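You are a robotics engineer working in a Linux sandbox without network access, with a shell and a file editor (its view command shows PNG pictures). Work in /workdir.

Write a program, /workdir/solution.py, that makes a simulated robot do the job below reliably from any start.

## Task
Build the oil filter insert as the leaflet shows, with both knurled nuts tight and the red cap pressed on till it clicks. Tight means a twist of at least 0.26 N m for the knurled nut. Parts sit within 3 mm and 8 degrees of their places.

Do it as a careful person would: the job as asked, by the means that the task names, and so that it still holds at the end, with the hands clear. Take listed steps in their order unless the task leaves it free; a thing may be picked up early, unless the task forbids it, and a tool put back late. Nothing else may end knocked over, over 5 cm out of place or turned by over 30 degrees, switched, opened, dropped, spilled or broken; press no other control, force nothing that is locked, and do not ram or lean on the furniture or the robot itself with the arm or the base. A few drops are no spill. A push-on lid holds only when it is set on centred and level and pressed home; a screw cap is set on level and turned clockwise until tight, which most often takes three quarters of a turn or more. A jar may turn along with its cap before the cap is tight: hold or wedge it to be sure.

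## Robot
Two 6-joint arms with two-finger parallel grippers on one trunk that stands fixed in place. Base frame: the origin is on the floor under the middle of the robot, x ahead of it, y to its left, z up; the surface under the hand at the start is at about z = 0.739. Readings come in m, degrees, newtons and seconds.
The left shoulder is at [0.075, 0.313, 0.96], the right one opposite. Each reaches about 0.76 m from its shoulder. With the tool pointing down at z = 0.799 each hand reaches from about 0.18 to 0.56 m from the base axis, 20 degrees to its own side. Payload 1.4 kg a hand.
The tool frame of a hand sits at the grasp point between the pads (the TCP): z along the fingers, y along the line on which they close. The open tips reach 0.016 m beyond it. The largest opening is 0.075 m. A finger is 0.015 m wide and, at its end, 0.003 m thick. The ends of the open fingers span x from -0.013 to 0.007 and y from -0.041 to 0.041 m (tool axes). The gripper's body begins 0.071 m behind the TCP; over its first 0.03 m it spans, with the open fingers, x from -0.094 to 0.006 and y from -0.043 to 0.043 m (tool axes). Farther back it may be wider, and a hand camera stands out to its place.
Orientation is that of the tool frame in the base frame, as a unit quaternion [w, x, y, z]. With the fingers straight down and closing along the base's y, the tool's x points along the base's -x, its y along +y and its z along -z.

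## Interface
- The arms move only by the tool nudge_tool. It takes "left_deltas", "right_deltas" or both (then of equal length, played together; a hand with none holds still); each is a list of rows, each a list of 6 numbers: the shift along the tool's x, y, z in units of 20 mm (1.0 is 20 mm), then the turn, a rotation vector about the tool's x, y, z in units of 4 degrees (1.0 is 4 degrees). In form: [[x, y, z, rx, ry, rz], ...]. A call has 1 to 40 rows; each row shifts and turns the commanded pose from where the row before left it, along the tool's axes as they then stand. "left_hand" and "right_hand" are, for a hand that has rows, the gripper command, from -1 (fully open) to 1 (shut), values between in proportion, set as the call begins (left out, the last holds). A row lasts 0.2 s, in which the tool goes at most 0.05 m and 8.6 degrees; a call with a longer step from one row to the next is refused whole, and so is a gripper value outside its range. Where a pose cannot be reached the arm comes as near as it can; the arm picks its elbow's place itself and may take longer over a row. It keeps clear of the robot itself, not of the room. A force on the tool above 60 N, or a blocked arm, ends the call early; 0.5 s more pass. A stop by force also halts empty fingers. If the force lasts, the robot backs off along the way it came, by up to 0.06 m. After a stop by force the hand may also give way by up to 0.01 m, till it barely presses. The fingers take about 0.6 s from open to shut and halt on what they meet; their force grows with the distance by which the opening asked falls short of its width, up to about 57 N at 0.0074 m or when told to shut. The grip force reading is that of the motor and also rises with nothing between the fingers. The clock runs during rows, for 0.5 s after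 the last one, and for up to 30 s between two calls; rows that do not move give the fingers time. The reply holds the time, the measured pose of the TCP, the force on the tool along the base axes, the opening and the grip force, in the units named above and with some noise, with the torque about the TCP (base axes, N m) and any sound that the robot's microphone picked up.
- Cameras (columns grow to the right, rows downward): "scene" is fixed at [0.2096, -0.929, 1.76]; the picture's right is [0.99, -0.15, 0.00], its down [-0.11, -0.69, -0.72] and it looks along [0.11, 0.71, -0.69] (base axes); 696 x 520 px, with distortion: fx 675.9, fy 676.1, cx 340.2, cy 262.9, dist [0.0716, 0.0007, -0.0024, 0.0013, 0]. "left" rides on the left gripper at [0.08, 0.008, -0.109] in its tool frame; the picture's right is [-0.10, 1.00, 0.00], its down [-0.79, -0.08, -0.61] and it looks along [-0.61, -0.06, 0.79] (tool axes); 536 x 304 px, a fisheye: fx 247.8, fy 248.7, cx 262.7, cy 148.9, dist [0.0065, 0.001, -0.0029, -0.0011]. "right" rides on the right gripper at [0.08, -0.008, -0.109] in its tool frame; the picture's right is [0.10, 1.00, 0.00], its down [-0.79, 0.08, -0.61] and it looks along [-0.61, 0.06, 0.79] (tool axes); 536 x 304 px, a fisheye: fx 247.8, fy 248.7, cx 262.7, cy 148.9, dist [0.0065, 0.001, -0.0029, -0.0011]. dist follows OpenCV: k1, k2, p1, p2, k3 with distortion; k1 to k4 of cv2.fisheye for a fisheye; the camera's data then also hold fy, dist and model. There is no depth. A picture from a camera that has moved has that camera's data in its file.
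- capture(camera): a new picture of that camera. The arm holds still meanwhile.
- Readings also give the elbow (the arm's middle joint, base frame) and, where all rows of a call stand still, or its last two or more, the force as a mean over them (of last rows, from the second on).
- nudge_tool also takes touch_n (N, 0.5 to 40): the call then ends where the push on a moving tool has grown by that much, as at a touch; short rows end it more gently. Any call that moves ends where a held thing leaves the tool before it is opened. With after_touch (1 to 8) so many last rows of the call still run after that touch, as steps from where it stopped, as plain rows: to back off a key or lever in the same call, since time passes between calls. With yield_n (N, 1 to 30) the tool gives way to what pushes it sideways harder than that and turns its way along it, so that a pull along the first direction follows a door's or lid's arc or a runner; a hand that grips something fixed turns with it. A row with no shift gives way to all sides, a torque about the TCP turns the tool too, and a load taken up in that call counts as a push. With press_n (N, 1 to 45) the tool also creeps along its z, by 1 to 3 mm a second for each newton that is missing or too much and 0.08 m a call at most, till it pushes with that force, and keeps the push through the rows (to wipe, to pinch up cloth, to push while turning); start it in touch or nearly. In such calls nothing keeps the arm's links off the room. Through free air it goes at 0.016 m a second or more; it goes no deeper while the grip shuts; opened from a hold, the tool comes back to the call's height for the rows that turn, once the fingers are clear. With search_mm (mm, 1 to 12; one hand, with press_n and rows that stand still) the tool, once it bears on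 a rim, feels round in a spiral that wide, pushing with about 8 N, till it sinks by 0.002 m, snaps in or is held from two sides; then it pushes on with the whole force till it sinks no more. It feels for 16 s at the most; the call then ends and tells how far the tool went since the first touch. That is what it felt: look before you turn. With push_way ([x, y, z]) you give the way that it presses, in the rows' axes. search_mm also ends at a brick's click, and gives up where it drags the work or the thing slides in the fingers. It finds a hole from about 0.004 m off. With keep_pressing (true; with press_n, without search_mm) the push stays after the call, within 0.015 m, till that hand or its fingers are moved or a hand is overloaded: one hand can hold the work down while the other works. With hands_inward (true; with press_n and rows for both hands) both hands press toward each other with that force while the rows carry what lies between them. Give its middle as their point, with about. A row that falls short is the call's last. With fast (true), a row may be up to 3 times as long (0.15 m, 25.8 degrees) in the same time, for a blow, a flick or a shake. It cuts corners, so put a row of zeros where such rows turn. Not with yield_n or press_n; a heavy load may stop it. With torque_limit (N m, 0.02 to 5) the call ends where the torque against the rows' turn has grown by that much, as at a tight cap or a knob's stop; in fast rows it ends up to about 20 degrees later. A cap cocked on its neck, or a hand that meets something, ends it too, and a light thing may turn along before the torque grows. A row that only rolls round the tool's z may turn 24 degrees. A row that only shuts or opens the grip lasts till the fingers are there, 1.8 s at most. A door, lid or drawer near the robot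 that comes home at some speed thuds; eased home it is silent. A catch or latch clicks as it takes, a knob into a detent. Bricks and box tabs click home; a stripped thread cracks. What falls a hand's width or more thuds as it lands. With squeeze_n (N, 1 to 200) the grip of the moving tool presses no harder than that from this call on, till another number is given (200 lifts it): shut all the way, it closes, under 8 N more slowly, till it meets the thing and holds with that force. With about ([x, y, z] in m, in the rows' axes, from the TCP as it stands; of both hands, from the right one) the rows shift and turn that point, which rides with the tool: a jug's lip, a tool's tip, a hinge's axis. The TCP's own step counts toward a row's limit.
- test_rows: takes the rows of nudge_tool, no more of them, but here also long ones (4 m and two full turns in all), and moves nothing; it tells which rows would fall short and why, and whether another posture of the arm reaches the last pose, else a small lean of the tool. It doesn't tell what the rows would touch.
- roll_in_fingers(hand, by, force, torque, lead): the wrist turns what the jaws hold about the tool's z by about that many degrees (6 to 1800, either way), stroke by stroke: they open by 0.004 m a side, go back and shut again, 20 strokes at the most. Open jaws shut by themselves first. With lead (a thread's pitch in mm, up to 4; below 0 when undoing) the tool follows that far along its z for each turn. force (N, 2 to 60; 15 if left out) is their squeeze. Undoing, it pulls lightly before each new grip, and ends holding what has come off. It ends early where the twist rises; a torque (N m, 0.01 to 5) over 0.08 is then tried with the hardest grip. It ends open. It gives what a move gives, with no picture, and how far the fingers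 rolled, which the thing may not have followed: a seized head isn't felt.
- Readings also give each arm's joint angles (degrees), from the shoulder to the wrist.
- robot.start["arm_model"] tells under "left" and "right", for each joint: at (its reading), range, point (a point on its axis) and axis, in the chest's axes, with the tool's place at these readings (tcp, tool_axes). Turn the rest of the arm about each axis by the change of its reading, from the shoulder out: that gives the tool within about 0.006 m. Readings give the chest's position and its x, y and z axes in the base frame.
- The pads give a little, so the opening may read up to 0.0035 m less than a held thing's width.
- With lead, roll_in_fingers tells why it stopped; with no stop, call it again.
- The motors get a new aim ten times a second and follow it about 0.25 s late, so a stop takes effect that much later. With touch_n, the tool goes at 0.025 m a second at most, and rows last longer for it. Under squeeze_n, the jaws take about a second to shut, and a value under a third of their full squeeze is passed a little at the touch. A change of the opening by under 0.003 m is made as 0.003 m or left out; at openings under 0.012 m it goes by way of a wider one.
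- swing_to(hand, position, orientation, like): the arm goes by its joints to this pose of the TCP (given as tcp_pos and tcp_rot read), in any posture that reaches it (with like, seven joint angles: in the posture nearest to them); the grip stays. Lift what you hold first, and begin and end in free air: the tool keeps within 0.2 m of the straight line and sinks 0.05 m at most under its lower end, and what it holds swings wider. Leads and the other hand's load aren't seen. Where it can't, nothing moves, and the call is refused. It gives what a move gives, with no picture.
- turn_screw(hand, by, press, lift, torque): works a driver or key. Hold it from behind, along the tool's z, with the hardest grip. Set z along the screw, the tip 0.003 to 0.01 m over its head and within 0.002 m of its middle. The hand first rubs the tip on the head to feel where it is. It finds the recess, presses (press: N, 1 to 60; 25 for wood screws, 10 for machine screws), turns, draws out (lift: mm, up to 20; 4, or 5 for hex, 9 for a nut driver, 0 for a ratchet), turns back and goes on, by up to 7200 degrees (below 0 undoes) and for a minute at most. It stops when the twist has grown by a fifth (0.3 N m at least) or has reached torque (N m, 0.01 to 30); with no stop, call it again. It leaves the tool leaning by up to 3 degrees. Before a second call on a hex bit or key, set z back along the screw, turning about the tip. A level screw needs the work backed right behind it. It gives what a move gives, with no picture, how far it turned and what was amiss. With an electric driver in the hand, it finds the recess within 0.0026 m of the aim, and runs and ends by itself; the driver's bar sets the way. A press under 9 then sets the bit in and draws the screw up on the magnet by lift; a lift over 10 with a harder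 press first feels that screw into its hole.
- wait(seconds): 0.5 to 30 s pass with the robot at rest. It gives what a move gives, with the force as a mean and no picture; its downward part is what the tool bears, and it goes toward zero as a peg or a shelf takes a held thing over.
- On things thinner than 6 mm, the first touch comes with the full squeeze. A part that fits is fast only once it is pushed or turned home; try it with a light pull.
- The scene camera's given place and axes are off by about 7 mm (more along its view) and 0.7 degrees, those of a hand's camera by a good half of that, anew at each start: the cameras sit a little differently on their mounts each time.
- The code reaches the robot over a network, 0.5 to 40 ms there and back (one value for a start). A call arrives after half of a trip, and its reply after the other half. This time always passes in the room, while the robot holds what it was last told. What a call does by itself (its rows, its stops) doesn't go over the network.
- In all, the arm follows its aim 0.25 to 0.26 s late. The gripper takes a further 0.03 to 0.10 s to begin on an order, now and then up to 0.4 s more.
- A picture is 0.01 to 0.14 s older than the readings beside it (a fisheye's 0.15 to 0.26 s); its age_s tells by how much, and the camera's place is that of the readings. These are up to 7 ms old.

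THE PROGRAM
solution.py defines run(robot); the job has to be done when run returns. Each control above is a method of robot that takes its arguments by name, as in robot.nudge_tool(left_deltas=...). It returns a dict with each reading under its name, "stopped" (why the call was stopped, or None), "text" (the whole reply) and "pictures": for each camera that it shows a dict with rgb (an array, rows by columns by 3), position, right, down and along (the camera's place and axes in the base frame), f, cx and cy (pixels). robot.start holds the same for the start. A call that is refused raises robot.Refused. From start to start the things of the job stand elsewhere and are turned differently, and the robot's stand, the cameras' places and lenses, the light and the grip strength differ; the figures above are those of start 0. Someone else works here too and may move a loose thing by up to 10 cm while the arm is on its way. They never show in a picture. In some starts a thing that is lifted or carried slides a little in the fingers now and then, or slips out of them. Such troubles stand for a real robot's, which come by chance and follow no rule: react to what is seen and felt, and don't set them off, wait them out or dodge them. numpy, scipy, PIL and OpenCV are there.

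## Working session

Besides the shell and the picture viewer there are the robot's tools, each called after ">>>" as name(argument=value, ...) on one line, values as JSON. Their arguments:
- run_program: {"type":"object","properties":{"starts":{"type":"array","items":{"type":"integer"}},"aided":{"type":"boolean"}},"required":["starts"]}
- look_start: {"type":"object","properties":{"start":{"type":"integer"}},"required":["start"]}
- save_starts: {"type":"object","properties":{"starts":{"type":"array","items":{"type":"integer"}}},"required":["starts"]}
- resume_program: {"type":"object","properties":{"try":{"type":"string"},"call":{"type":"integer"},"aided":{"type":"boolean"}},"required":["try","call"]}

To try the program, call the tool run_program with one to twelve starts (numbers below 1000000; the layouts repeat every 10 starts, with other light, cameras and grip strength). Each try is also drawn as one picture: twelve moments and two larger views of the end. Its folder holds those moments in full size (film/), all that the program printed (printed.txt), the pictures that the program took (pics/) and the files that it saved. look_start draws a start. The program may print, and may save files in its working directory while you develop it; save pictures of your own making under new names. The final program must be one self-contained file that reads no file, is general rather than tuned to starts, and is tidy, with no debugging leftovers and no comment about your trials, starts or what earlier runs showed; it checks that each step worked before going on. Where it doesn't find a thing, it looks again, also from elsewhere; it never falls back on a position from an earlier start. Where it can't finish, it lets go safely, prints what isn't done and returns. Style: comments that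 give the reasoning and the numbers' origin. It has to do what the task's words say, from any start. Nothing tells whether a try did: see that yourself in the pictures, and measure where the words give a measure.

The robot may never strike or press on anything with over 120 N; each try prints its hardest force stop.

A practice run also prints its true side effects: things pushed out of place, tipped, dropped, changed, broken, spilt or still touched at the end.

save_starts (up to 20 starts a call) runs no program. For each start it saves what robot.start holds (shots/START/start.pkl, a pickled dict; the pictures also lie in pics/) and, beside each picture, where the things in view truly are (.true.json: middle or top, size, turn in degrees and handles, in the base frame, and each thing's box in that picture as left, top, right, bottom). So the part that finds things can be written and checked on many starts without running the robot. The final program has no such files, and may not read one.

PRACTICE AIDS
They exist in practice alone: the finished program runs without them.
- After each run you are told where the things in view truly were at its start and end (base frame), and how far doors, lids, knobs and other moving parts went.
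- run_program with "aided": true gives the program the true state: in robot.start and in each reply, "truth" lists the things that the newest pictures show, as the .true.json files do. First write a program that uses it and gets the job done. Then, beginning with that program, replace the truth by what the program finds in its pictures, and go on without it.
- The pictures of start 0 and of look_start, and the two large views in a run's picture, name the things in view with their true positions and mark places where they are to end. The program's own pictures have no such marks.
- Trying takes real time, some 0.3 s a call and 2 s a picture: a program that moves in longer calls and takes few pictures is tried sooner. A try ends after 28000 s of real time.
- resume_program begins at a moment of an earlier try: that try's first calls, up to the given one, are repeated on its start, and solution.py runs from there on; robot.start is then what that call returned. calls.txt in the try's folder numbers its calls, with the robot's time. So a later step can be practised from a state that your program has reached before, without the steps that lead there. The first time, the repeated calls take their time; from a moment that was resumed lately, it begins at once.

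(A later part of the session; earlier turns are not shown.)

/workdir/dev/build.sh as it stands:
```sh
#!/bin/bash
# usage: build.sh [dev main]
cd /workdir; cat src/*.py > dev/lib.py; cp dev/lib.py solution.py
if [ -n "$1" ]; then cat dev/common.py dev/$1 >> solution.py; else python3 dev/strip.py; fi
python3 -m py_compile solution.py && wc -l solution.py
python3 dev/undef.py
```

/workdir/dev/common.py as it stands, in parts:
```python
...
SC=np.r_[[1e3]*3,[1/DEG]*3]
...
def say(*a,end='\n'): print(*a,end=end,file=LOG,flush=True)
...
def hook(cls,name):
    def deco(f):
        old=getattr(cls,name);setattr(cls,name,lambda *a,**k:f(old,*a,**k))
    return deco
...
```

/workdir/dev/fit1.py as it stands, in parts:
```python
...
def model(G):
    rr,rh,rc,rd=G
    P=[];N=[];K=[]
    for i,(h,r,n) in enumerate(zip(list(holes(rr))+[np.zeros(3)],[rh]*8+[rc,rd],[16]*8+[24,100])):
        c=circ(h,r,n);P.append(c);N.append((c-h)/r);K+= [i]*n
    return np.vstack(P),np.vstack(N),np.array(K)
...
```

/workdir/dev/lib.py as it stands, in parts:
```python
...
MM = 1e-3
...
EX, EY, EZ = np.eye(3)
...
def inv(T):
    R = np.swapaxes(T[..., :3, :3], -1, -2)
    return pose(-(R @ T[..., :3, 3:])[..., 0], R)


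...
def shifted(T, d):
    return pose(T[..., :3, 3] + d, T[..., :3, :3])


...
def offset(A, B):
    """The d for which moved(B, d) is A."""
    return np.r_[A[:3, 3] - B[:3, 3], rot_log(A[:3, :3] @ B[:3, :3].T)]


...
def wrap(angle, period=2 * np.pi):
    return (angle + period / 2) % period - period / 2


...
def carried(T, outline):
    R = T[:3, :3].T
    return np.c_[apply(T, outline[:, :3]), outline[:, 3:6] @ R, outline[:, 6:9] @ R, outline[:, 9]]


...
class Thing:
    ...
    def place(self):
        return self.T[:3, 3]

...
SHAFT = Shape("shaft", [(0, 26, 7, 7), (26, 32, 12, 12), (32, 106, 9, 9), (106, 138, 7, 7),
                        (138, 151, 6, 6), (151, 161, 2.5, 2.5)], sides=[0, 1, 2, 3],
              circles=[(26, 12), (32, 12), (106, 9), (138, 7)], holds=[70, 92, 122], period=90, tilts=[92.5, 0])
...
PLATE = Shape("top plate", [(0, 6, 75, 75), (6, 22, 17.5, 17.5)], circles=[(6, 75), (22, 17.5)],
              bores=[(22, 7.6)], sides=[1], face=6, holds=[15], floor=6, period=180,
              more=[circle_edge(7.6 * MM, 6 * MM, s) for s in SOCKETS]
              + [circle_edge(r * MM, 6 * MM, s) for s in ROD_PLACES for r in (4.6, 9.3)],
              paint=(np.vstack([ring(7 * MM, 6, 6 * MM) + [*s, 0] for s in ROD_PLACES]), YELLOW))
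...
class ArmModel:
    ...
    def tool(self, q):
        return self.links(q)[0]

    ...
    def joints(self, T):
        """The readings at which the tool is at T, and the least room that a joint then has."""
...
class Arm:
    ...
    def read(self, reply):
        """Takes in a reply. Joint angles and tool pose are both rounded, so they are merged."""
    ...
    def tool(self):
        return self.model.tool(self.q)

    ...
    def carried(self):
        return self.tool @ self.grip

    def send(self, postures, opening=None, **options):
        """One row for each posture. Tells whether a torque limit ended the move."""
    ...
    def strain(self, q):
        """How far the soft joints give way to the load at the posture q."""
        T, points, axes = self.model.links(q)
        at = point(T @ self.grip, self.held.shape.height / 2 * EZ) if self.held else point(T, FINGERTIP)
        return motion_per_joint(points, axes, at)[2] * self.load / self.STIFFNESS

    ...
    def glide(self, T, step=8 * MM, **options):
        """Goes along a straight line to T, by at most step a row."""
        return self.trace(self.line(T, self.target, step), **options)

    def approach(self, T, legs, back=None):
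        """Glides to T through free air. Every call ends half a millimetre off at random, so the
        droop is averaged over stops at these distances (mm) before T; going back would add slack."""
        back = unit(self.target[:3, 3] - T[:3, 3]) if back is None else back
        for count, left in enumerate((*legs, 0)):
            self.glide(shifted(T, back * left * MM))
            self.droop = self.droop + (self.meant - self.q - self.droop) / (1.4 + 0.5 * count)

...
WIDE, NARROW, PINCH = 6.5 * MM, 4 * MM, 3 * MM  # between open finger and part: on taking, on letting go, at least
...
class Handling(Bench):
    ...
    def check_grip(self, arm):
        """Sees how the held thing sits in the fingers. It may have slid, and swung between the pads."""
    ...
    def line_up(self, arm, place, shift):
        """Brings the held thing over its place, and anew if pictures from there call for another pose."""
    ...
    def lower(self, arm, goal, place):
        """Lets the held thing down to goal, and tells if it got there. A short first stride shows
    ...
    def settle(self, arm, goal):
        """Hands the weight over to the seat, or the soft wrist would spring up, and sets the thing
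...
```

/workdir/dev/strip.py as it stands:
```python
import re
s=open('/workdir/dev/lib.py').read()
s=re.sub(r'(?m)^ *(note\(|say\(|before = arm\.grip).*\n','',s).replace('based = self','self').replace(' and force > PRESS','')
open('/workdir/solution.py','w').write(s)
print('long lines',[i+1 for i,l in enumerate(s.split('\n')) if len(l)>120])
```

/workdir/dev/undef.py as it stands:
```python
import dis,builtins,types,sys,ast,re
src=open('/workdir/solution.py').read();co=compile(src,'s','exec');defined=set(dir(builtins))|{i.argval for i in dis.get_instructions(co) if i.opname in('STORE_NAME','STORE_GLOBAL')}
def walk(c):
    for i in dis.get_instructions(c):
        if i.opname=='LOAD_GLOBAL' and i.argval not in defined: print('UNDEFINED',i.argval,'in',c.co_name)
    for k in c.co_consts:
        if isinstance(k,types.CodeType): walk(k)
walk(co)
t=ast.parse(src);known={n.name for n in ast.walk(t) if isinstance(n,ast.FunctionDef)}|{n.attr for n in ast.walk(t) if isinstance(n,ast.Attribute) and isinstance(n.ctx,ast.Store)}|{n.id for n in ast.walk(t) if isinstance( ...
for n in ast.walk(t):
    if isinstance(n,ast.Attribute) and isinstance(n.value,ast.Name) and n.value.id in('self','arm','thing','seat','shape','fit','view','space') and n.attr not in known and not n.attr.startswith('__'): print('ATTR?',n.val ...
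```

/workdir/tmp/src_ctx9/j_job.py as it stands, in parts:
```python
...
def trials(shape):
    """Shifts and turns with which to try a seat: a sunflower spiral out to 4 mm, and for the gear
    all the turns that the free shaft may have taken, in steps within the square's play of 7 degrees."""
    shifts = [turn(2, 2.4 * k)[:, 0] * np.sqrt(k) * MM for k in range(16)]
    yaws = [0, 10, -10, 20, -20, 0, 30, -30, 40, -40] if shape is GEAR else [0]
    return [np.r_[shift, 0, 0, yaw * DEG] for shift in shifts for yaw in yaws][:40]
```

```bash
cd /workdir && cat src/h_bench.py && cat src/i_plan.py
```

```text
# ---------------------------------------------------------------- the bench as the robot knows it

WORK_AREA = ((-0.25, -0.47), (0.29, 0.495))  # the part of the bench that belongs to this job
SEEN = 0.5  # a thing that is there shows 0.65 to 0.9 of its outline, and chance edges up to 0.4
TINTED = 0.45  # about halfway from grey to the hue of a part that has one
NEAR = [1.2 * MM, 1.2 * MM, 0.5 * MM]  # how far a thing may seem to be off when it is seen anew from near by


def level_shifts(most):
    side = np.arange(-most, most + 1e-6, 0.5 * MM)
    return grid(side, side, [0.0])


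def clearest(views, outline_of, thing):
    """The four views that show the most of a thing from the nearest."""
    return sorted(views, key=lambda view: -len(outline_of(view, thing.T)) / norm(view.eye - thing.middle) ** 2)[:4]


class Bench:
    """Both arms, what they have found on the bench, and the ways of looking at it."""
    FIRST_GUESS = np.array([0.53, 0.03, 0.737])  # the middle of the bench's work area, in the robot's frame
    # Until the bench has been looked over, the hands stay short of its back and above all of it:
    # the tallest part in its rack is 0.167 high.
    UNSEEN = np.vstack([post((0, 0), 2.0, 0.2), post((0.6, 0), 0, 0.5, (0.5, 2))])

    def __init__(self, robot):
        self.rng = np.random.default_rng(0)
        self.arms = [Arm(robot, name, self.FIRST_GUESS) for name in ("left", "right")]
        self.fixed = [Thing(BASE, np.eye(4)), Thing(BASE_FOOT, np.eye(4))]
        self.fixed += [Thing(ROD, upright([*place, DISC_TOP])) for place in ROD_PLACES]
        # A seat on the base or a slot in a rack is filled when it is among the things.
        self.seats = [Thing(shape, upright([*place, foot * MM]), depth * MM, mouth * MM)
                      for shape, places, foot, depth, mouth in STEPS for place in places]
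        self.things, self.slots, self.views = list(self.fixed), [], []
        self.fences = self.UNSEEN

    def other(self, arm):
        return self.arms[arm is self.arms[0]]

    def posts(self, arm, without=()):
        stand = arm.model.stand
        # The robot's own platform is 0.24 x 0.84 m and ends 0.067 m under the shoulders.
        platform = post(point(stand, [-0.02, -0.3 * arm.side, 0]), 20 * MM, stand[2, 3] - 0.05,
                        (0.12, 0.42), yaw_of(stand))
        shoulder = post(stand[:3, 3], SHOULDER + LINK_RADIUS, stand[2, 3] + LINK_RADIUS)
        # The shaft stands loose in its bush and leaps if it is brushed, so it is given a wider berth.
        berth = np.array([0, 0, 0, 0, 0, 3, 3]) * MM
        things = [t.shape.posts(t.T) + berth * (t.shape is SHAFT) for t in self.standing(without)]
        return np.vstack([platform, shoulder, self.fences, *things])

    def standing(self, without=()):
        return [t for t in self.things if t not in without and all(t is not arm.held for arm in self.arms)]

    def space(self, arm, without=()):
        return Space(arm, self.posts(arm, without), self.other(arm))

    def go(self, arm, goal, opening=None):
        """Takes the arm to a posture. The fingers change to opening at whichever end has room."""
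        space = self.space(arm)
        early = opening if opening and space.clearance(arm.q, opening) > 10 * MM else None
        corners = space.route(goal, early or arm.width, self.rng)
        if corners is None:
            raise Trouble(f"the {arm.name} arm finds no clear way")
        arm.follow(corners, opening=early)
        if opening != early:
            arm.rest(3, opening=opening)

    def outlooks(self, arm, low, high, count=4000):
        """Postures with the tool between the corners low and high, turned in many ways."""
        place = self.rng.uniform(low, high, (count, 3))
        away = place - arm.model.stand[:3, 3]
        swing, lean, roll = self.rng.uniform([-60, 0, -50], [60, 65, 50], (count, 3)).T * DEG
        R = attitude(np.arctan2(away[:, 1], away[:, 0]) + swing, lean) @ turn(2, roll)
        q, room = arm.model.joints(pose(place, R))
        return q[room > 4 * DEG]

    def roomy(self, arm, q):
        return q[self.space(arm).clearance(q, OPEN) > 20 * MM]

    def in_sight(self, arm, q, points, border=12):
        """Which points the hand's camera would have in its picture at each posture, and from how far."""
        lens = View(arm.first_picture, np.eye(4), hand_blockers(arm.width, arm.model.mount))
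        seen = apply(inv(arm.model.camera(q)), points)
        sight = lens.framed(lens.pixels(seen), border)
        sight[sight] = lens.sees(seen[sight])
        return sight, norm(seen, axis=-1)

    def columns(self, without=()):
        """All that can hide something from a camera."""
        held = [Thing(arm.held.shape, arm.carried) for arm in self.arms if arm.held and arm.held not in without]
        return np.vstack([t.shape.columns(shifted(t.T, -2 * MM * EZ), MM) for t in self.standing(without) + held])

    def sight_base(self, arm, view):
        """Improves the arm's model, and with it the view's pose, where the view shows the base."""
        prior, columns = arm.model.base_belief(arm.q), self.columns()
        doubt = np.sqrt(np.diag(np.linalg.inv(prior)))[:3].max()
        start = coarse_base(view, min(3 * doubt + 6 * MM, 0.18)) if doubt > 2 * MM else np.eye(4)
        fit = Fit([view], lambda v, T: BASE.outline(v, T, carry_columns(T, columns)), np.eye(4), prior, start,
                  (7, 5, 3, 2, 1.5, 1.5) if doubt > 2 * MM else (3, 2, 1.5, 1.5))
        if fit.count < 60 or fit.support < 0.6:
            return False
        arm.model.add_base(arm.q, view.T, fit)
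        view.T = arm.model.camera(arm.q)
        return True

    def sight_fingers(self, arm, views):
        """The fingers in the hand's own pictures tell how its camera sits."""
        own = [View(view.picture, arm.model.mount) for view in views]
        outline = lambda view, T: carried(T, finger_outline(arm.width))
        side = np.arange(-12, 13) * MM
        start, _ = best_pose(own[:3], outline, np.eye(4), pose(grid(side, side, side[::2])))
        fit = Fit(own, outline, np.eye(4), belief(6 * MM, 0.6 * DEG), start)
        if fit.support < 0.5:
            raise Trouble(f"the {arm.name} camera does not show the fingers")
        arm.model.add_fingers(arm.model.mount, fit)

    def calibrate(self, arm, wanted=9):
        """Looks at the base from the postures that tell the most about the arm."""
        views = []
        for _ in range(3 * wanted):
            # Until the base has been seen, its place is in doubt by a hand's width.
            rim = ring(80 * MM, 8, DISC_TOP) * (1 if views else [1.6, 2, 1])
            q = self.outlooks(arm, [-0.3, -0.35, 0.23], [0.06, 0.35, 0.36], 20000)
            eye = arm.model.camera(q)[:, :3, 3] - DISC_TOP * EZ
            q = q[(norm(eye, axis=1) < 0.43) & (eye[:, 2] > 0.58 * norm(eye, axis=1))]
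            q = self.roomy(arm, q[np.argsort(-self.in_sight(arm, q, rim)[0].sum(1))[:80]])
            q = q[:50 if views else 1]
            gain = [arm.model.news(posture) - stride(posture, arm.q) for posture in q]
            self.go(arm, q[np.argmax(gain)])
            view = arm.look()
            if self.sight_base(arm, view):
                views.append((arm.q, view))
            if len(views) == wanted:
                break
        else:
            raise Trouble(f"the {arm.name} camera does not find the base")
        self.sight_fingers(arm, [view for _, view in views])
        for q, view in views:
            view.T = arm.model.camera(q)
            self.views.append(view)

    def survey(self, arm, spots, times=2, most=8):
        """Takes pictures until each of the spots has been seen that many times from near by."""
        seen = np.zeros(len(spots))
        for view in self.views:
            seen += view.sees(spots, self.columns()) & (norm(spots - view.eye, axis=1) < 0.45)
        low, high = spots[:, 1].min() - 0.1, spots[:, 1].max() + 0.1
        q = self.roomy(arm, self.outlooks(arm, [-0.32, low, 0.23], [0.08, high, 0.34]))
        sight, far = self.in_sight(arm, q, spots)
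        sight &= (far < 0.45) & (arm.model.camera(q)[:, 2:3, 3] - spots[:, 2] > 0.55 * far)
        eyes = arm.model.camera(q)[:, :3, 3]
        for _ in range(most):
            gain = sight @ np.maximum(times - seen, 0) ** 2
            if gain.max() < 0.02 * len(spots):
                break
            best = np.argmax(gain * (1 - 0.3 * stride(q, arm.q)))
            self.go(arm, q[best])
            view = arm.look()
            self.sight_base(arm, view)
            self.views.append(view)
            seen += sight[best] & view.sees(spots, self.columns())
            sight[norm(eyes - eyes[best], axis=1) < 60 * MM] = False

    def locate(self, thing, views, shifts, spread):
        """Fits a thing that is where it was noted, or at one of the shifts, give or take spread."""
        shape, columns = thing.shape, self.columns([thing])
        outline = lambda view, T: shape.outline(view, T, columns)
        views = clearest(views, outline, thing)
        starts = best_pose(views, outline, thing.T, shifted(thing.T, shifts))[0], thing.T
        prior = belief(spread, [2e-3, 2e-3, 5 * DEG if shape.period or abs(thing.T[2, 2]) < 0.9 else 1e-4])
        there, here = (Fit(views, outline, start, prior, windows=(3, 2, 1.5, 1.5)) for start in starts)
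        return here if here.support > there.support + 0.03 else there

    def lacking(self, shape):
        return KIT[shape] - sum(thing.shape is shape for thing in self.things)

    def find(self, shape, zone=WORK_AREA):
        """Adds to the things those lacking of this shape that stand upright in the zone."""
        columns = self.columns()
        face = shape.edges[abs(shape.edges[:, 2] - shape.face) < MM]
        yaws = np.arange(0, shape.period + 1e-6, 2 * MM / norm(face[:, :2], axis=1).max())
        on_bench = belief([3 * MM, 3 * MM, 0.3 * MM], [1e-4, 1e-4, 3 * DEG if shape.period else 1e-4])
        chart, fits = Chart(self.views, *zone, shape.face, columns), []
        spots, hue = shape.paint or (face[:, :3], np.zeros(3))
        score = lambda T: chart.edges_met(carried(T, face)) + chart.painted(apply(T, spots), hue)
        for T in chart.peaks(score, yaws, KIT[shape] + 5, max(shape.radius / 2, 8 * MM)):
            near = [view for view in self.views if norm(view.eye - T[:3, 3]) < 0.5]
            fit = Fit(near, lambda v, T: shape.outline(v, T, columns), T, on_bench, windows=(3, 2, 1.5))
            if fit.support > SEEN and shape.tint(near, fit.T, columns) > TINTED:
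                fits.append(fit)
        for fit in sorted(fits, key=lambda fit: -fit.support):
            if self.lacking(shape) > 0 and self.elbow_room(Thing(shape, fit.T)) > -6 * MM:
                note('found ' + shape.name[:4], np.r_[fit.T[:3, 3], 0, 0, 0], int(fit.support * 100))
                self.things.append(Thing(shape, fit.T))

    def guesses(self, shape, views, low, high, earlier=()):
        """Where the edges that no known thing accounts for suggest a part of this shape: pairs of
        a support and a thing, the likeliest first."""
        for view in views:
            edges = np.vstack([t.shape.outline(view, t.T, self.columns([t])) for t in self.standing()])
            dashes = view.pixels(edges[:, None, :3] + edges[:, None, 3:6] * [[-2.5 * MM], [2.5 * MM]])
            view.novel = cv2.polylines(np.ones(view.size[::-1], np.uint8), np.int32(dashes.round()), False, 0, 2)
        posts = np.vstack([t.shape.posts(t.T) for t in self.standing()])
        search = Search(views, low, high, posts, self.fences, self.columns())
        weighed = [self.weigh(Thing(shape, T), views, propped) for rest in shape.rests for propped in (0, 1)
                   for T in search.poses(shape, rest, propped, self.rng)]
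        weighed += [self.weigh(guess, views, 1) for guess in earlier]
        return [guess[1:] for guess in sorted(weighed, key=lambda guess: -guess[0])]

    def weigh(self, guess, views, propped):
        """Fits a guess to the views. Returns how far it stands out from chance, its support and the thing."""
        shape, columns = guess.shape, self.columns()

        def outline(view, T):
            edges = shape.outline(view, T, columns)
            return edges[sample(view.novel, view.pixels(edges[:, :3])) > 0]

        views, T = clearest(views, outline, guess), guess.T
        prior = belief(2 * MM, [(2 + 6 * propped) * DEG] * 2 + [2 * DEG if shape.period else 1e-4], T[:3, :3])
        # The rim, by which it was guessed, tells little about a slide along the axis or a spin round it.
        slides, spins = np.outer(np.arange(-8, 8.1, 0.5) * MM, EZ), turn(2, np.arange(0, shape.period + 1e-6, DEG))
        changes = np.vstack([pose(slides), pose(R=spins)])
        for windows in ((6, 3), (3, 2)):
            T = Fit(views, outline, best_pose(views, outline, T, T @ changes)[0], prior, windows=windows).T
        # Each view is a pixel or so off in its own way.
        fits = [Fit([view], outline, T, 16 * prior, windows=(2, 1.5)) for view in views]
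        count = sum(fit.count for fit in fits) + 5
        support = sum(fit.support * fit.count for fit in fits) / count * (shape.tint(views, T, columns) > TINTED)
        # Chance edges support a third of an outline, and more where a prop leaves the pose freer.
        return (support - 0.33 - 0.1 * propped) * np.sqrt(count), support, Thing(shape, T)

    def seek(self, shape):
        """Examines the three spots where a fallen part most likely is; tells if it was found."""
        tried = []
        for _, guess in self.guesses(shape, self.views, *WORK_AREA):
            if len(tried) < 3 and all(norm(guess.middle - middle) > 30 * MM for middle in tried):
                if self.examine(guess):
                    return True
                tried.append(guess.middle)
        return False

    def examine(self, guess):
        """Looks closely for a part about where it is guessed to be, and adds it to the things if it is there."""
        self.things = self.standing([guess]) + [guess]
        views, reach = self.close_views(guess), guess.shape.height / 4 + 15 * MM
        self.things.remove(guess)
        support, thing = self.guesses(guess.shape, views, *guess.middle[:2] + [[-reach], [reach]], [guess])[0]
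        note('sought ' + thing.shape.name[:4], np.r_[thing.middle, 0, 0, 0], round(lean_of(thing.T) / DEG), int(support * 100), '')
        if support > SEEN:
            self.things.append(Thing(thing.shape, thing.T, self.depth_of(thing)))
        return support > SEEN

    def depth_of(self, thing):
        """How far a thing has to rise to be clear of those among which it has fallen."""
        rises = np.arange(0, 0.16, 0.01)
        return rises[np.argmax([self.elbow_room(Thing(thing.shape, shifted(thing.T, (rise + FREE) * EZ))) > 5 * MM
                                for rise in rises])]

    def close_views(self, thing, count=3):
        """Pictures of a thing from near by and from several sides."""
        arm, columns = self.arms[int(thing.middle[1] < 0)], self.columns([thing])
        self.stand_aside(self.other(arm))
        marks = apply(thing.T, np.outer([0, 0.5, 1], thing.shape.height * EZ))
        low = [*thing.middle[:2] - [0.22, 0.15], marks[:, 2].max() + 0.07]
        q = self.outlooks(arm, low, np.add(low, [0.3, 0.3, 0.12]), 20000)
        sight, far = self.in_sight(arm, q, marks, 30)
        eyes, views = arm.model.camera(q)[:, :3, 3], []
        free = [~pierces(0 * eyes + mark, eyes - mark, columns).any(1) for mark in marks]
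        merit = (sight & np.transpose(free)).sum(1) - 10 * far.mean(1)
        best = np.argsort(-merit)[:600]
        q, eyes, merit = q[best], eyes[best], merit[best] - 10 * (self.space(arm).clearance(q[best], OPEN) < 20 * MM)
        for _ in range(count):
            self.go(arm, q[merit.argmax()])
            views.append(arm.look())
            self.sight_base(arm, views[-1])
            merit = merit - 1.5 * np.exp(-(norm(eyes - views[-1].eye, axis=1) / 0.1) ** 2)
        return views

    def elbow_room(self, thing):
        """The least gap between a thing and all others."""
        posts = np.vstack([self.fences] + [t.shape.posts(t.T) for t in self.standing([thing])])
        balls = thing.shape.balls
        return post_gaps(apply(thing.T[None], balls[:, :3]), balls[:, 3], posts).min()

    def check_seats(self, step):
        """Notes which seats are filled, up to those of the step's shape. What is under a part that
        is there cannot have left; a part that sits too high counts as a loose one."""
        noted, there = self.things, []
        self.things = self.fixed + [seat for seat in self.seats if seat in noted or seat.shape is step]
        for seat in self.things[:len(self.fixed) - 1:-1]:
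            if any(norm((other.place - seat.place)[:2]) < other.shape.radius for other in there):
                there.append(seat)
                continue
            fit = self.locate(seat, self.views, np.outer(np.arange(-10 * MM, seat.depth + 3 * MM, MM), EZ), MM)
            note('seat ' + seat.shape.name[:4], offset(fit.T, seat.T), int(fit.support * 100))
            # The edges of its neighbours can pass for a part, so one that was not put there has to show more.
            shows, high = fit.support > SEEN + 0.1 * (seat not in noted), fit.T[2, 3] - seat.place[2]
            if shows and seat.shape is CAP:
                self.raise_top(high)
            if shows and fit.T[2, 3] - seat.place[2] < 4 * MM:
                there.append(seat)
                continue
            self.things.remove(seat)
            if shows:
                self.things.append(Thing(seat.shape, fit.T, seat.depth - high))

    def raise_top(self, rise):
        """The seats of gear and cap ride on the shaft, which may leap and stick in the plate."""
        for seat in self.seats[-2:]:
            seat.T = shifted(seat.T, rise * EZ)

    def sight_square(self, view):
        """Sees how the loose shaft is turned, and whether it sticks 9 mm high, for the gear's seat."""
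        plate, gear = (next(seat for seat in self.seats if seat.shape is shape) for shape in (PLATE, GEAR))
        hub = point(self.locate(plate, [view], level_shifts(3 * MM), NEAR).T, PLATE.height * EZ)
        held = self.columns(self.standing())

        def outline(view, T):
            edges, pin = carried(T, SQUARE), np.r_[point(T, 15 * MM * EZ), EZ, 9.5 * MM, 2.5 * MM]
            facing = ((view.eye - edges[:, :3]) * edges[:, 6:9]).sum(1) > 0
            return edges[facing & view.sees(edges[:, :3], np.vstack([held, pin]))]

        prior = belief([0.4 * MM, 0.4 * MM, 0.2 * MM], [1e-4, 1e-4, 3 * DEG])
        starts = [upright(hub + rise * MM * EZ, yaw_of(gear.T) + yaw * DEG)
                  for rise, yaw in grid([0.5, 9.5], np.arange(-42, 43, 6))]
        fit = max((Fit([view], outline, T, prior, windows=(2, 1.5)) for T in starts), key=lambda fit: fit.support)
        note('square', offset(fit.T, gear.T), round(offset(fit.T, gear.T)[5] / DEG), int(fit.support * 100))
        self.raise_top(fit.T[2, 3] - gear.place[2])
        gear.T = fit.T

    def check_slots(self):
        self.slots = [Thing(shape, rack.T @ pose(np.array(place) * MM), depth * MM)
                      for rack in self.things for shape, place, depth in STOWAGE.get(rack.shape, ())]
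        likely = [slot for slot in self.slots if self.lacking(slot.shape) > 0]
        self.things += likely
        for slot in likely:
            fit = self.locate(slot, self.views, level_shifts(2 * MM), MM)
            note('slot ' + slot.shape.name[:4], offset(fit.T, slot.T), int(fit.support * 100))
            if fit.support < SEEN:
                self.things.remove(slot)

    def find_leaflet(self):
        """The white leaflet is about 0.42 x 0.3 m and leans back; a flight of steps covers it."""
        foot, columns = line_edge(-0.21 * EY, 0.21 * EY, -EX), self.columns()
        chart = Chart(self.views, (0.04, -0.45), (0.3, 0.45), 0, columns)
        T = chart.peaks(lambda T: chart.edges_met(carried(T, foot)), np.arange(-25, 25, 0.4) * DEG, 1, 0.05)[0]
        shift, lean = grid(np.arange(150, 280) * MM, np.arange(15, 45, 0.5) * DEG).T
        sides = []
        for out in (EY, -EY):
            edge = line_edge(0 * EZ, 0.12 * EZ, out, -1)
            outline = lambda view, T: carried(T, edge)[view.sees(apply(T, edge[:, :3]), columns)]
            sides.append(best_pose(self.views, outline, T @ pose(0.21 * out, turn(1, 30 * DEG)),
                                   T @ pose(np.outer(shift, out), turn(1, lean)))[0])
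        sheet, half = np.mean(sides, 0), norm(offset(*sides)[:3]) / 2
        note('leaflet', offset(T, T), *lean_of(np.array(sides)) / DEG, half * 2e3)
        steps = [post(point(sheet, z * EZ) + 0.2 * T[:3, 0], 0, (z + 0.035) * sheet[2, 2], (0.2, half), yaw_of(T))
                 for z in np.arange(10) * 0.035]
        # Left and right of the work area lie the things of other jobs, the taller ones toward the back.
        (_, right), (_, left) = WORK_AREA
        self.fences = np.vstack(steps + [post((x, y), 0, top, (0.25, 0.3))
                                         for y in (right - 0.28, left + 0.31) for x, top in ((0, 0.04), (0.31, 0.15))])

    def take_stock(self, step):
        """Notes anew all that the views show: on the base, in the racks and loose on the bench."""
        self.check_seats(step)
        if step is None:
            self.find_leaflet()
        self.find(RACK)
        self.find(HOLDER)
        self.check_slots()
        for shape in (PLATE, GEAR, BUSH, NUT, CAP):
            if self.lacking(shape) > 0:
                self.find(shape)

    def look_around(self, step=None):
        """Looks over the whole work area, and again from elsewhere while something is lacking."""
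        for times in (2, 4):
            for arm in self.arms:
                self.stand_aside(self.other(arm))
                self.survey(arm, grid(np.arange(-0.24, 0.17, 0.04), np.arange(0, 0.5, 0.04) * arm.side, [0.015]), times)
            known = np.array([thing.place for thing in self.things])
            self.take_stock(step)
            # From afar, a small part that has tumbled onto another face can pass for upright.
            for thing in self.standing(self.seats) if step else ():
                if len(thing.shape.rests) > 2 and norm(known - thing.place, axis=1).min() > 4 * MM:
                    self.examine(thing)
            for shape in WEIGHTS:
                while self.lacking(shape) > 0 and self.seek(shape):
                    print(f"Found a stray {shape.name}.")
            if max(map(self.lacking, KIT)) <= 0:
                break
        self.views = []

    def stand_aside(self, arm):
        place = arm.model.stand[:3, 3] * [1, 1, 0] + [0.27, 0.17 * arm.side, 0.3]
        goal = arm.model.joints(pose(place, attitude(30 * DEG * arm.side, 25 * DEG)))[0]
        if abs(goal - arm.q).max() > 3 * DEG:
            self.go(arm, goal)

    def get_ready(self):
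        for arm in self.arms:
            place = arm.tool[:3, 3]
            arm.glide(pose([*place[:2], max(place[2], 0.26)], attitude(0, 12 * DEG)), 20 * MM, opening=OPEN)
        for arm in self.arms:
            self.stand_aside(arm)
        for arm in self.arms:
            self.calibrate(arm)
            if arm is self.arms[0]:
                other = self.other(arm)
                other.model.given_stand = pose(point(arm.model.stand, other.foot - arm.foot))
                other.model.solve()
            self.stand_aside(arm)


# ---------------------------------------------------------------- choosing grasps
# A grasp is given by the height along the part, the lean from its axis, and the spin about it.

LEANS, SPINS = np.arange(-175, 181, 5) * DEG, np.arange(48) * 7.5 * DEG
WIDE, NARROW, PINCH = 6.5 * MM, 4 * MM, 3 * MM  # between open finger and part: on taking, on letting go, at least
FREE = 8 * MM  # how far above what it sat in a part begins and ends its way
BRISK = 12 * MM  # a row's step where a part slides in its seat


def grasp_poses(shape):
    """Tool poses in the part's frame (holds x leans x spins)."""
    poses, along, beside = [], np.cos(LEANS), abs(np.sin(LEANS))
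    for hold in shape.holds:
        # Near its top, a part is taken by the middle of the finger's tip; lower down, by the whole
        # pad. From the side, the tips end short of the bench on which it may lie.
        beyond = np.where(beside > 0.85, np.minimum(shape.width_at(hold) / 2 - (2 + 2 * abs(along)) * MM, 8 * MM),
                          8 * MM if hold > shape.height - 16 * MM else 14 * MM)
        tip = beyond * abs(along) + 5 * MM * beside + 2.5 * MM
        height = np.where(along > 0, np.maximum(hold, shape.floor + tip), np.minimum(hold, shape.height - tip))
        back = pose(MM * EX + np.outer(beyond - FINGERTIP[2], EZ))
        poses.append(pose(height[:, None, None] * EZ, attitude(SPINS, LEANS[:, None])) @ back[:, None])
    return np.array(poses)


def discomfort(gaps, room):
    """0 with 6 mm to spare all round and 10 degrees at each joint; about 1 for each that is used up."""
    cost = (np.clip(1 - gaps / (6 * MM), 0, None) ** 2).sum(-1) + np.clip(1 - room / (10 * DEG), 0, None) ** 2
    return np.where((gaps.min(-1) > 0.5 * MM) & (room > 0), cost, np.inf)


def rate_poses(space, tools, rise, opening, leeway=0.0):
    """The cost of each tool pose, from which the tool also has to go straight up by rise."""
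    cost = np.full(tools.shape[:-2], np.inf)
    fit = tools[..., 2, 2] < -np.cos(68 * DEG)
    q, room = space.arm.model.joints(tools[fit])
    room = np.minimum(room, space.arm.model.joints(shifted(tools[fit], rise * EZ))[1])
    fit[fit] = room > 0
    if fit.any():
        q = q[room > 0]
        # The wrist is calibrated best about its middle.
        twist = 0.04 * ((q[:, 4] - np.pi / 2) ** 2 + q[:, 5] ** 2)
        cost[fit] = discomfort(space.gaps(q, opening) + leeway, room[room > 0]) + twist
    return cost


def rate_grasps(space, thing, gap):
    """The cost of each grasp on a thing where it is, or where it is to go. At a pinch, the hand
    may brush the bench and what is low."""
    shape = thing.shape
    space = space.beside(thing)
    leeway = np.r_[space.posts[:, 6] < DISC_TOP + 5 * MM, 1, 0, 0] * 3 * MM * (gap == PINCH)
    return np.array([rate_poses(space, thing.T @ tools, thing.depth + FREE, shape.width_at(hold) + 2 * gap, leeway)
                     for hold, tools in zip(shape.holds, grasp_poses(shape))])


def best_grasp(shape, taking, leaving):
    """The cost and the index of the grasp that suits both taking and leaving a part best."""
    alike = round(2 * np.pi / shape.period) if shape.period else len(SPINS)
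    leaving = np.tile(leaving.reshape(*leaving.shape[:2], alike, -1).min(2), alike)
    # A steep hand sees the part's foot and hardly sags. A low hold gives that foot a short
    # lever, and leaves a part that slides some length to slide on.
    holds = shape.holds[:, None, None]
    cost = taking + leaving + (LEANS[:, None] - 15 * DEG) ** 2 + 4 * holds + 0.2 * (holds > shape.height - 20 * MM)
    return cost.min(), np.unravel_index(cost.argmin(), cost.shape)


def way_out(space, T, opening):
    """A pose straight behind or above T at which the open fingers are well clear of everything."""
    lengths, options = np.arange(0, 101, 5) * MM, []
    for up, back in ((1, 0), (1, 1), (0, 1), (-0.4, 1)):
        poses = shifted(T, lengths[:, None] * unit(up * EZ - back * T[:3, 2]))
        q, room = space.arm.model.joints(poses)
        gaps = space.clearance(q, opening)
        reached = np.logical_and.accumulate(room > min(room[0], 0) - 0.8 * DEG) & (lengths > 0)
        pinched = np.maximum.accumulate(np.maximum(min(gaps[0], 4 * MM) - MM - gaps, 0))
        merit = np.minimum(gaps, 15 * MM) - 0.1 * abs(lengths - 45 * MM) + 0.01 * np.minimum(room, 5 * DEG)
        options += zip((merit - 5 * pinched)[reached], poses[reached])
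    if not options:
        raise Trouble("the hand has no way out")
    return max(options, key=lambda option: option[0])[1]
```

```bash
cd /workdir && rm -rf tmp/src_ctx14 && cp -r src tmp/src_ctx14 && cd dev && cat t92.py && for p in 049 056 058 059; do timeout 280 python3 t92.py $p; done 2>&1 | cut -c1-170 | head -90
```

```text
"""natural rattles of bush and shaft"""
import pickle,glob,sys,numpy as np
for f in sorted(sum([glob.glob('../runs/%s*/log.pkl'%p) for p in sys.argv[1:]],[])):
    try: log=pickle.load(open(f,'rb'))
    except Exception: continue
    S={};out=[];z0=None;last=-9;bz=[]
    for n,k,a,r in log:
        T={t['name']:t for t in r.get('truth') or []};old=dict(S);S.update(T)
        if 'bronze bush' not in S or 'drive shaft' not in S: continue
        b,s=(np.array(S[k]['centre'])*1e3 for k in('bronze bush','drive shaft'))
        if z0 is None and np.hypot(*(b-s)[:2])<4 and 60<(s-b)[2]<110: z0=b[2];n0=n;c0=b
        if z0 is None: continue
        d=[abs((S[k]['yaw']-old[k]['yaw']+180)%360-180) for k in('bronze bush','drive shaft')]
        if (d[0]>6 or d[1]>8) and n-last>3:
            lv=lambda k,h:round(old[k]['centre'][2]*1e3-z0-h) if k in old and np.hypot(*(np.array(old[k]['centre'])*1e3-c0)[:2])<6 else None
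            ph=[(k[0],v) for k,h in(('drive shaft',69),('top plate',113.5),('gear wheel',132),('retaining cap',147.5)) if (v:=lv(k,h)) is not None]
            h='left' if 'left_deltas' in a else 'right'
            out.append('%d(+%d)%s b%.0f s%.0f dz%.0f/%.0f%s%s'%(n,n-n0,ph[-1:] and '%s%d'%ph[-1],*d,b[2]-z0,s[2]-z0-69,' open' if a.get(h+'_hand',1)<1 else '',' STOP'*bool(r.get('stopped'))));last=n
            if abs(b[2]-z0)>3 or np.hypot(*(b-s)[:2])>8: break
    print(f[8:-8].replace('_start','/'),'-' if z0 is None else '; '.join(out[:4]))
049/40 
049/41 
049/42 
049/43 
049/44 792(+638)r0 b0 s37 dz0/0 STOP; 799(+645)r2 b18 s0 dz0/0
049/45 511(+357)t36 b83 s84 dz5/5
049/46 -
049/47 161(+7)d0 b82 s1 dz0/3
049/48 
049/49 156(+5)d17 b72 s95 dz0/14 STOP
056/50 
056/51 408(+249)d0 b117 s149 dz-5/-58 open
056/52 1111(+759)r2 b6 s15 dz0/1 STOP; 1199(+847)r2 b37 s10 dz0/0 STOP
056/53 
056/54 836(+623)t26 b114 s153 dz0/0; 1213(+1000)r2 b31 s14 dz0/0 STOP
056/55 
056/56 -
056/57 -
056/58 590(+362)t24 b85 s164 dz17/17 STOP
056/59 800(+575)r2 b2 s57 dz0/0 STOP
058/62 291(+8)d0 b75 s49 dz17/-94 STOP
058/63 
058/64 
058/65 -
058/66 
058/67 
058/68 -
058/69 -
058/70 1256(+1032)r0 b97 s34 dz0/0 open
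058/71 
059/72 
059/73 573(+422)t0 b9 s6 dz0/0; 782(+631)t0 b139 s145 dz0/0 STOP
059/74 160(+9)d0 b18 s11 dz21/-47 open STOP
059/75 159(+5)d17 b23 s54 dz0/2
059/76 
059/77 523(+369)t28 b27 s19 dz17/17
059/78 161(+6)d0 b65 s37 dz1/8; 166(+11)[] b30 s6 dz1/-9
059/79 161(+7)d0 b94 s13 dz0/0 STOP; 165(+11)[] b1 s51 dz0/-16
059/80 
059/81 521(+364)t0 b132 s40 dz1/2
```

```bash
cd /workdir/runs && for d in 049* 056* 058* 059*; do [ -f $d/log.txt ] && grep -h -E "^[0-9]+ top p" $d/log.txt | sed -E "s/^/${d:0:3}.${d: -2} /; s/ seen.*B hover/ hover/; s/ grip [^h]*hover/ hover/" | cut -c1-210; done | head -50
```

```text
049.40 486 top p r 35/15  seen 1.1,-0.4,-1.5 91 at -1.5,0.6,-0.1 hover 0.2,0.1,39.0 end 0.7,1.2,1.4 askew 0.18 seen -0.3,0.1,-0.1 77
049.42 490 top p r 50/15  seen 0.5,1.2,0.0 90 at 1.5,-0.3,0.2 hover 0.7,0.8,38.9 end 1.2,-0.6,0.8 askew 0.29 seen 0.3,-0.5,0.6 80
049.43 486 top p r 45/15  seen 0.5,0.7,0.4 90 at -1.4,-0.6,-0.6 hover -0.4,0.0,36.3 end 0.8,0.6,1.0 askew 0.24 seen -0.3,1.0,0.3 84
049.44 490 top p r 30/15  seen 1.0,0.4,-0.7 92 at 1.6,0.3,0.4 hover 0.4,-0.6,38.4 end 0.1,0.3,0.8 askew 0.35 seen -0.6,0.5,0.1 83
049.45 489 top p r 40/15  seen 0.0,1.1,0.1 89 at 0.5,0.9,-0.2 hover -0.3,-0.4,37.6 caught 2.6,1.3,32.0 end 0.3,-0.6,1.9 askew 0.23 seen -1.1,-0.0,-0.0 77
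049.47 486 top p r 50/15  seen 0.6,0.9,0.9 88 at 0.3,-0.1,0.1 hover 1.6,-0.7,38.3 end -0.1,0.3,1.3 askew 0.19 seen -1.0,0.6,0.9 77
049.48 498 top p r 30/15  seen 0.7,-0.6,-0.4 90 at -0.1,-0.6,0.5 hover -0.8,-0.2,37.6 end 0.5,0.7,1.2 askew 0.22 seen -0.6,-0.6,-0.0 84
056.50 559 top p r 35/15  seen -0.4,0.6,0.6 91 at -0.4,0.2,-0.8 grip -0.2,0.4,-0.1 90  grip 0.0,-0.0,-0.0 89  DROP 574 [  26. -178.  206.] TROUBLE 576 the top plate slipped out of the fingers
056.53 792 top p r 45/15  seen 0.7,-0.2,0.0 90 at -0.1,0.2,0.7 hover -0.8,-0.3,38.3 end 0.1,0.3,1.0 askew 0.07 seen -1.0,0.8,0.4 87
056.54 813 top p r 30/15  seen 0.8,-0.3,-0.1 94 at -1.1,-0.5,-1.0 hover 1.3,-0.6,37.6 end 0.3,1.1,1.2 askew 0.53 seen -0.2,0.0,0.4 79
056.55 674 top p r 40/15  seen 0.1,0.2,-0.5 93 at 0.6,-0.7,0.6 hover -0.3,-0.3,39.7 end 0.6,0.2,1.2 askew 0.09 seen -1.9,0.5,0.6 80
056.58 570 top p r 30/15  seen 0.0,0.5,0.1 88 at -2.1,-0.1,-2.1 hover 0.3,0.4,38.4 grip 1.0,0.0,-0.9 86  grip -0.0,0.0,0.0 85  TROUBLE 596 the right arm was stopped in row 4 (right hand): the force on the tool 
056.59 559 top p r 40/15  seen -0.4,0.1,0.9 86 at -0.6,-0.6,-1.3 hover 0.8,-0.1,37.3 end 0.6,1.2,1.0 askew 0.19 seen -0.0,1.7,0.5 81
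058.62 1366 top p r 45/15  seen 0.2,0.5,-0.5 90 at -1.2,0.1,-1.4 hover 1.7,0.5,40.2 end 0.7,0.6,0.5 askew 0.16 seen 0.3,0.5,-0.1 82
058.63 644 top p r 45/15  seen 0.3,0.4,0.5 90 at -0.9,-0.4,-1.5 grip -0.1,0.4,0.1 86  grip 0.0,0.0,-0.0 88  DROP 659 [ 57. -94. 192.] TROUBLE 661 the top plate slipped out of the fingers
058.63 711 top p l 15/15  seen 0.2,0.6,0.0 90 at 2.5,-0.2,1.7 hover 0.5,0.2,38.7 end 0.7,-0.2,0.6 askew 0.13 seen -0.2,-1.2,0.3 75
058.64 1048 top p r 30/15  seen 0.0,0.8,0.3 93 at 0.3,0.1,-0.5 hover -0.1,-0.1,35.8 end 0.2,1.3,1.2 askew 0.26 seen 0.6,0.4,0.2 77
058.66 1072 top p r 45/15  seen 0.1,-0.1,-0.6 83 at 0.2,0.2,0.6 hover 1.0,-0.8,38.7 end 0.8,1.0,1.6 askew 0.21 seen -0.2,0.0,0.5 82
058.67 1096 top p r 50/15  seen 0.2,0.5,0.0 91 at -0.3,0.0,-0.4 grip 0.4,0.3,-0.0 84  DROP 1108 [ -26. -322.   38.] TROUBLE 1110 the top plate slipped out of the fingers
058.67 1160 top p r 45/15  seen -0.3,0.5,0.2 90 at -0.2,-0.2,0.3 hover 0.5,-1.0,38.6 end 0.7,0.4,1.0 askew 0.11 seen -1.4,0.7,-0.6 79
058.70 753 top p r 35/15  seen 0.3,0.7,0.4 92 at 1.0,0.4,0.8 grip -0.4,0.3,0.4 93 B grip -0.0,-0.0,0.0 91 B grip 0.0,0.0,-0.0 91 B DROP 771 [  11. -226.  179.] TROUBLE 773 the top plate slipped out of the finge
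058.71 1036 top p r 45/15  seen 0.1,0.6,-0.6 92 at -0.2,0.1,0.5 hover 0.4,-1.7,37.5 end 0.8,0.8,1.2 askew 0.09 seen -1.3,-0.1,-0.3 86
059.72 493 top p r 45/15  seen 0.5,0.4,-0.1 92 at 0.4,0.1,1.1 hover -1.3,-1.0,34.0 caught 0.3,-0.7,29.2 end 0.2,0.6,2.0 askew 0.16 seen -1.2,-0.6,-0.4 87
059.73 483 top p r 45/15  seen 0.8,0.4,-0.1 92 at 0.1,-0.5,0.1 grip 0.2,0.5,-0.0 89  grip 0.0,0.0,0.0 90  TROUBLE 498 the top plate slipped out of the fingers
059.73 549 top p r 45/15  seen 0.2,-0.2,0.7 90 at 0.1,-0.7,0.2 hover 0.7,-0.5,37.3 end 0.2,0.5,0.9 askew 0.20 seen 0.1,0.2,0.6 81
059.75 490 top p r 40/15  seen 0.4,1.3,-0.1 91 at -1.1,0.4,-0.8 hover -0.0,0.1,37.7 end 0.1,-0.1,0.8 askew 0.07 seen -0.2,-0.0,0.6 82
059.76 516 top p r 45/15  seen -0.3,1.5,0.5 93 at -1.4,-0.0,-1.0 hover 0.9,-0.6,36.1 end 0.1,0.5,0.5 askew 0.19 seen -0.3,0.7,0.5 80
059.77 503 top p r 50/15  seen 1.1,0.5,0.6 86 at 0.3,-0.3,0.1 hover -0.1,1.1,38.7 caught 2.1,-0.5,7.5 grip -0.3,-0.0,-1.9 77  end -1.3,-0.9,9.0 grip -3.7,-1.5,-3.6 34  TROUBLE 531 the top plate does not sit rig
059.80 491 top p r 35/15  seen 0.5,0.3,-0.5 93 at -0.2,-0.0,-0.4 hover 0.4,-0.8,38.7 end 0.2,0.3,1.0 askew 0.13 seen -1.2,-0.6,0.3 77
059.81 500 top p r 45/15  seen -0.2,1.7,1.2 90 at -0.7,0.3,-0.4 hover -0.6,-0.3,37.0 end 0.4,-0.3,0.8 TROUBLE 522 the top plate slipped out of the fingers
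```

```bash
cd /workdir && cat > dev/main_k.py <<'EOF'
import os
RNG=np.random.default_rng(int.from_bytes(os.urandom(4),'little'))
STATE={}
def state(arm):
    STATE.update({t['name']:t for t in arm.reply['truth']});b,s=STATE['bronze bush'],STATE['drive shaft']
    return np.r_[(np.array(s['centre'])-b['centre'])*1e3-[0,0,69],b['yaw'],s['yaw'],np.array(b['centre'])*1e3]
def stroke(arm,poses,still=0,unload=0,tail=0,head=0,load=0,**options):
    rows=[arm.aim]*head
    if load:
        arm.load=load;base=arm.meant+arm.strain(arm.q);rows.append(arm.aim+arm.strain(arm.q));start=arm.model.tool(base-arm.droop)
    else: base,start=arm.meant,arm.target
    q,room=arm.model.joints(np.array([start,*poses]));lead,most=arm.lead,arm.SLACK+arm.LASH
    for posture,step in zip(q[1:],np.diff(q,axis=0)):
        lead=np.clip(lead+8*step,-most,most);rows.append(base+posture-q[0]+lead+arm.strain(posture))
    last=rows[-1] if rows else arm.aim
    rows+=[last]*still
    if unload:
        rows+=list(np.linspace(last,last-arm.strain(q[-1]),unload+1)[1:]);arm.load=0.0
    arm.send(rows+rows[-1:]*tail,**options)
exec(open('/workdir/tmp/exp.py').read())
@hook(Job,'put')
def _(old,b,arm,place):
    if place not in b.seats or place.shape not in(SHAFT,PLATE): return old(b,arm,place)
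    goal0=b.line_up(arm,place,0*EZ);thing,grip0,weight=arm.held,arm.grip,arm.load
    opening=arm.width+2*NARROW+2*MM;last=state(arm);s0=last;X=open('/workdir/tmp/trials.txt','a')
    def mark(tag,extra=''):
        nonlocal last
        s=state(arm);d=abs(wrap(s[3:5]-last[3:5],360));ev=d[0]>4 or d[1]>6;bad=abs(s[7]-s0[7])>2 or np.hypot(*s[:2])>9
        print(place.shape.name[:3],tag,int(ev)+2*bad,'b%.1f s%.1f'%tuple(d),'xyz %.1f %.1f %.1f'%tuple(s[:3]),extra,file=X,flush=True);last=s
        if bad: raise KeyboardInterrupt
    for k in range(N):
        tag=RNG.choice(TAGS);goal=shifted(goal0,np.r_[RNG.normal(0,SIGMA,2),0]*MM)
        at=lambda h: shifted(goal,h*MM*EZ)@inv(arm.grip)
        err=lambda: 'off '+' '.join('%.1f'%x for x in offset(arm.carried,goal)*SC)
        phase='hover'
        try:
            arm.approach(at(place.mouth/MM+3),(5,2),EZ);mark(phase,err());phase=tag+'-in'
            go_in(b,arm,tag,at,goal,place);mark(phase,err());phase=tag+'-open'
            if arm.carried[2,3]-goal[2,3]<6*MM:
                arm.held=None;release(arm,tag,opening);mark(phase);phase=tag+'-after'
                arm.glide(goal0@inv(grip0));mark(phase);phase='lift'
                arm.held,arm.grip=thing,inv(arm.tool)@goal0
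            else: phase='liftcaught'
            top=place.depth/MM+8
            stroke(arm,[at(h) for h in(top*0.6,top)],head=2,load=0 if arm.load else weight,tail=2,opening=0);mark(phase)
            b.check_grip(arm);say()
        except Trouble as e:
            mark(phase,'TROUBLE '+str(e)[:90]);break
    raise KeyboardInterrupt
EOF
cat > tmp/exp.py <<'EOF'
N,TAGS,SIGMA=70,['a','b','d'],0.5
def go_in(b,arm,tag,at,goal,place):
    m=place.mouth/MM+3
    if tag=='a': stroke(arm,[at(m/2),at(-0.5)],still=1,unload=1)
    if tag=='d': stroke(arm,[at(-0.5)],still=1,unload=1)
    if tag=='b': stroke(arm,[at(m/2),at(2)])
    if tag=='c': b.lower(arm,goal,place) and b.settle(arm,goal)
def release(arm,tag,opening):
    stroke(arm,[],unload=1,tail=2,opening=opening)
EOF
cat > dev/t103.py <<'EOF'
"""summary of tmp/trials.txt"""
import collections,sys,numpy as np
R=collections.defaultdict(list)
for l in open('/workdir/tmp/trials.txt'):
    w=l.split();R[w[0],w[1]].append(w)
for k in sorted(R):
    W=R[k];e=np.array([int(w[2]) for w in W]);t=sum('TROUBLE' in w for w in W)
    o=np.array([[float(x) for x in w[10:16]] for w in W if 'off' in w and w[2]=='0'])
    b=np.array([[float(w[3][1:]),float(w[4][1:])] for w in W])
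    c='' if not len(o) else 'caught %d '%(o[:,2]>6).sum()*('-in' in k[1])
    if len(o) and '-in' in k[1]: o=o[o[:,2]<=6]
    print(*k,len(W),'events',(e>0).sum(),'bad',(e>1).sum(),'trouble',t,'median yaw',np.median(b,0),c,*(('mean',o.mean(0).round(1),'sd',o.std(0).round(1)) if len(o) else ()))
EOF
ls runs/059_start78/*.pkl runs/059_start77/ck*.pkl | xargs -n1 basename | tr '\n' ' '; grep -n "^1[0-9]* shaft" runs/059_start7[489]/log.txt | cut -c1-330 | head -3
```

```text
ck109.pkl ck1123.pkl ck136.pkl ck1401.pkl ck165.pkl ck1671.pkl ck191.pkl ck1958.pkl ck217.pkl ck2246.pkl ck243.pkl ck2527.pkl ck277.pkl ck2798.pkl ck304.pkl ck333.pkl ck363.pkl ck393.pkl ck423.pkl ck503.pkl ck855.pkl ck109.pkl ck136.pkl ck237.pkl ck263.pkl ck325.pkl ck396.pkl ck458.pkl ck559.pkl ck586.pkl ck746.pkl ck806.pkl log.pkl st109.pkl st218.pkl st315.pkl st377.pkl st448.pkl st540.pkl st638.pkl st717.pkl st796.pkl st858.pkl tr162.pkl tr266.pkl tr328.pkl tr399.pkl tr482.pkl tr589.pkl tr746.pkl tr809.pkl tr868.pkl runs/059_start74/log.txt:3:136 shaft l 25/92  seen 1.1,-0.7,-0.5 82 at -1.2,0.5,-1.1 grip 0.1,-0.4,-0.9 85 B grip 0.1,-0.0,-0.2 76 B hover 0.2,0.5,30.8 end 0.7,-1.0,0.3 askew 0.32 askew 0.21 TROUBLE 160 the left arm was stopped in row 2 (left hand): the force on the tool passed its limit at 88 N (the readings are from after the 
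runs/059_start78/log.txt:3:136 shaft l 25/92  seen -1.3,-1.7,0.4 78 at -0.1,-0.1,0.9 grip -0.2,-0.1,0.3 72  grip -0.0,-0.1,0.1 74  grip -0.1,0.1,0.1 66 B hover -0.4,0.5,29.3 end 0.6,-0.3,0.5 askew 2.57 TROUBLE 162 the left arm was stopped in row 1 (left hand): the force on the tool passed its limit at 80 N (the readings are from
runs/059_start79/log.txt:3:136 shaft l 45/70  seen -0.3,-0.0,0.4 75 at 1.1,-0.9,0.1 grip -0.3,-0.1,0.3 86  grip 0.3,-0.0,-0.3 81  grip 0.1,-0.2,-0.2 86 B hover -0.2,-0.5,29.0 end 0.7,-0.1,0.5 TROUBLE 161 the left arm was stopped in row 4 (left hand): the force on the tool passed its limit at 60 N (the readings are from after the
```

```bash
cd /workdir && echo 059_start78/ck136 > tmp/resume.txt && rm -f tmp/trials.txt && dev/build.sh main_k.py
```

```text
2267 solution.py
UNDEFINED N in _
UNDEFINED TAGS in _
UNDEFINED SIGMA in _
UNDEFINED go_in in _
UNDEFINED release in _
ATTR? fit any 1717
```

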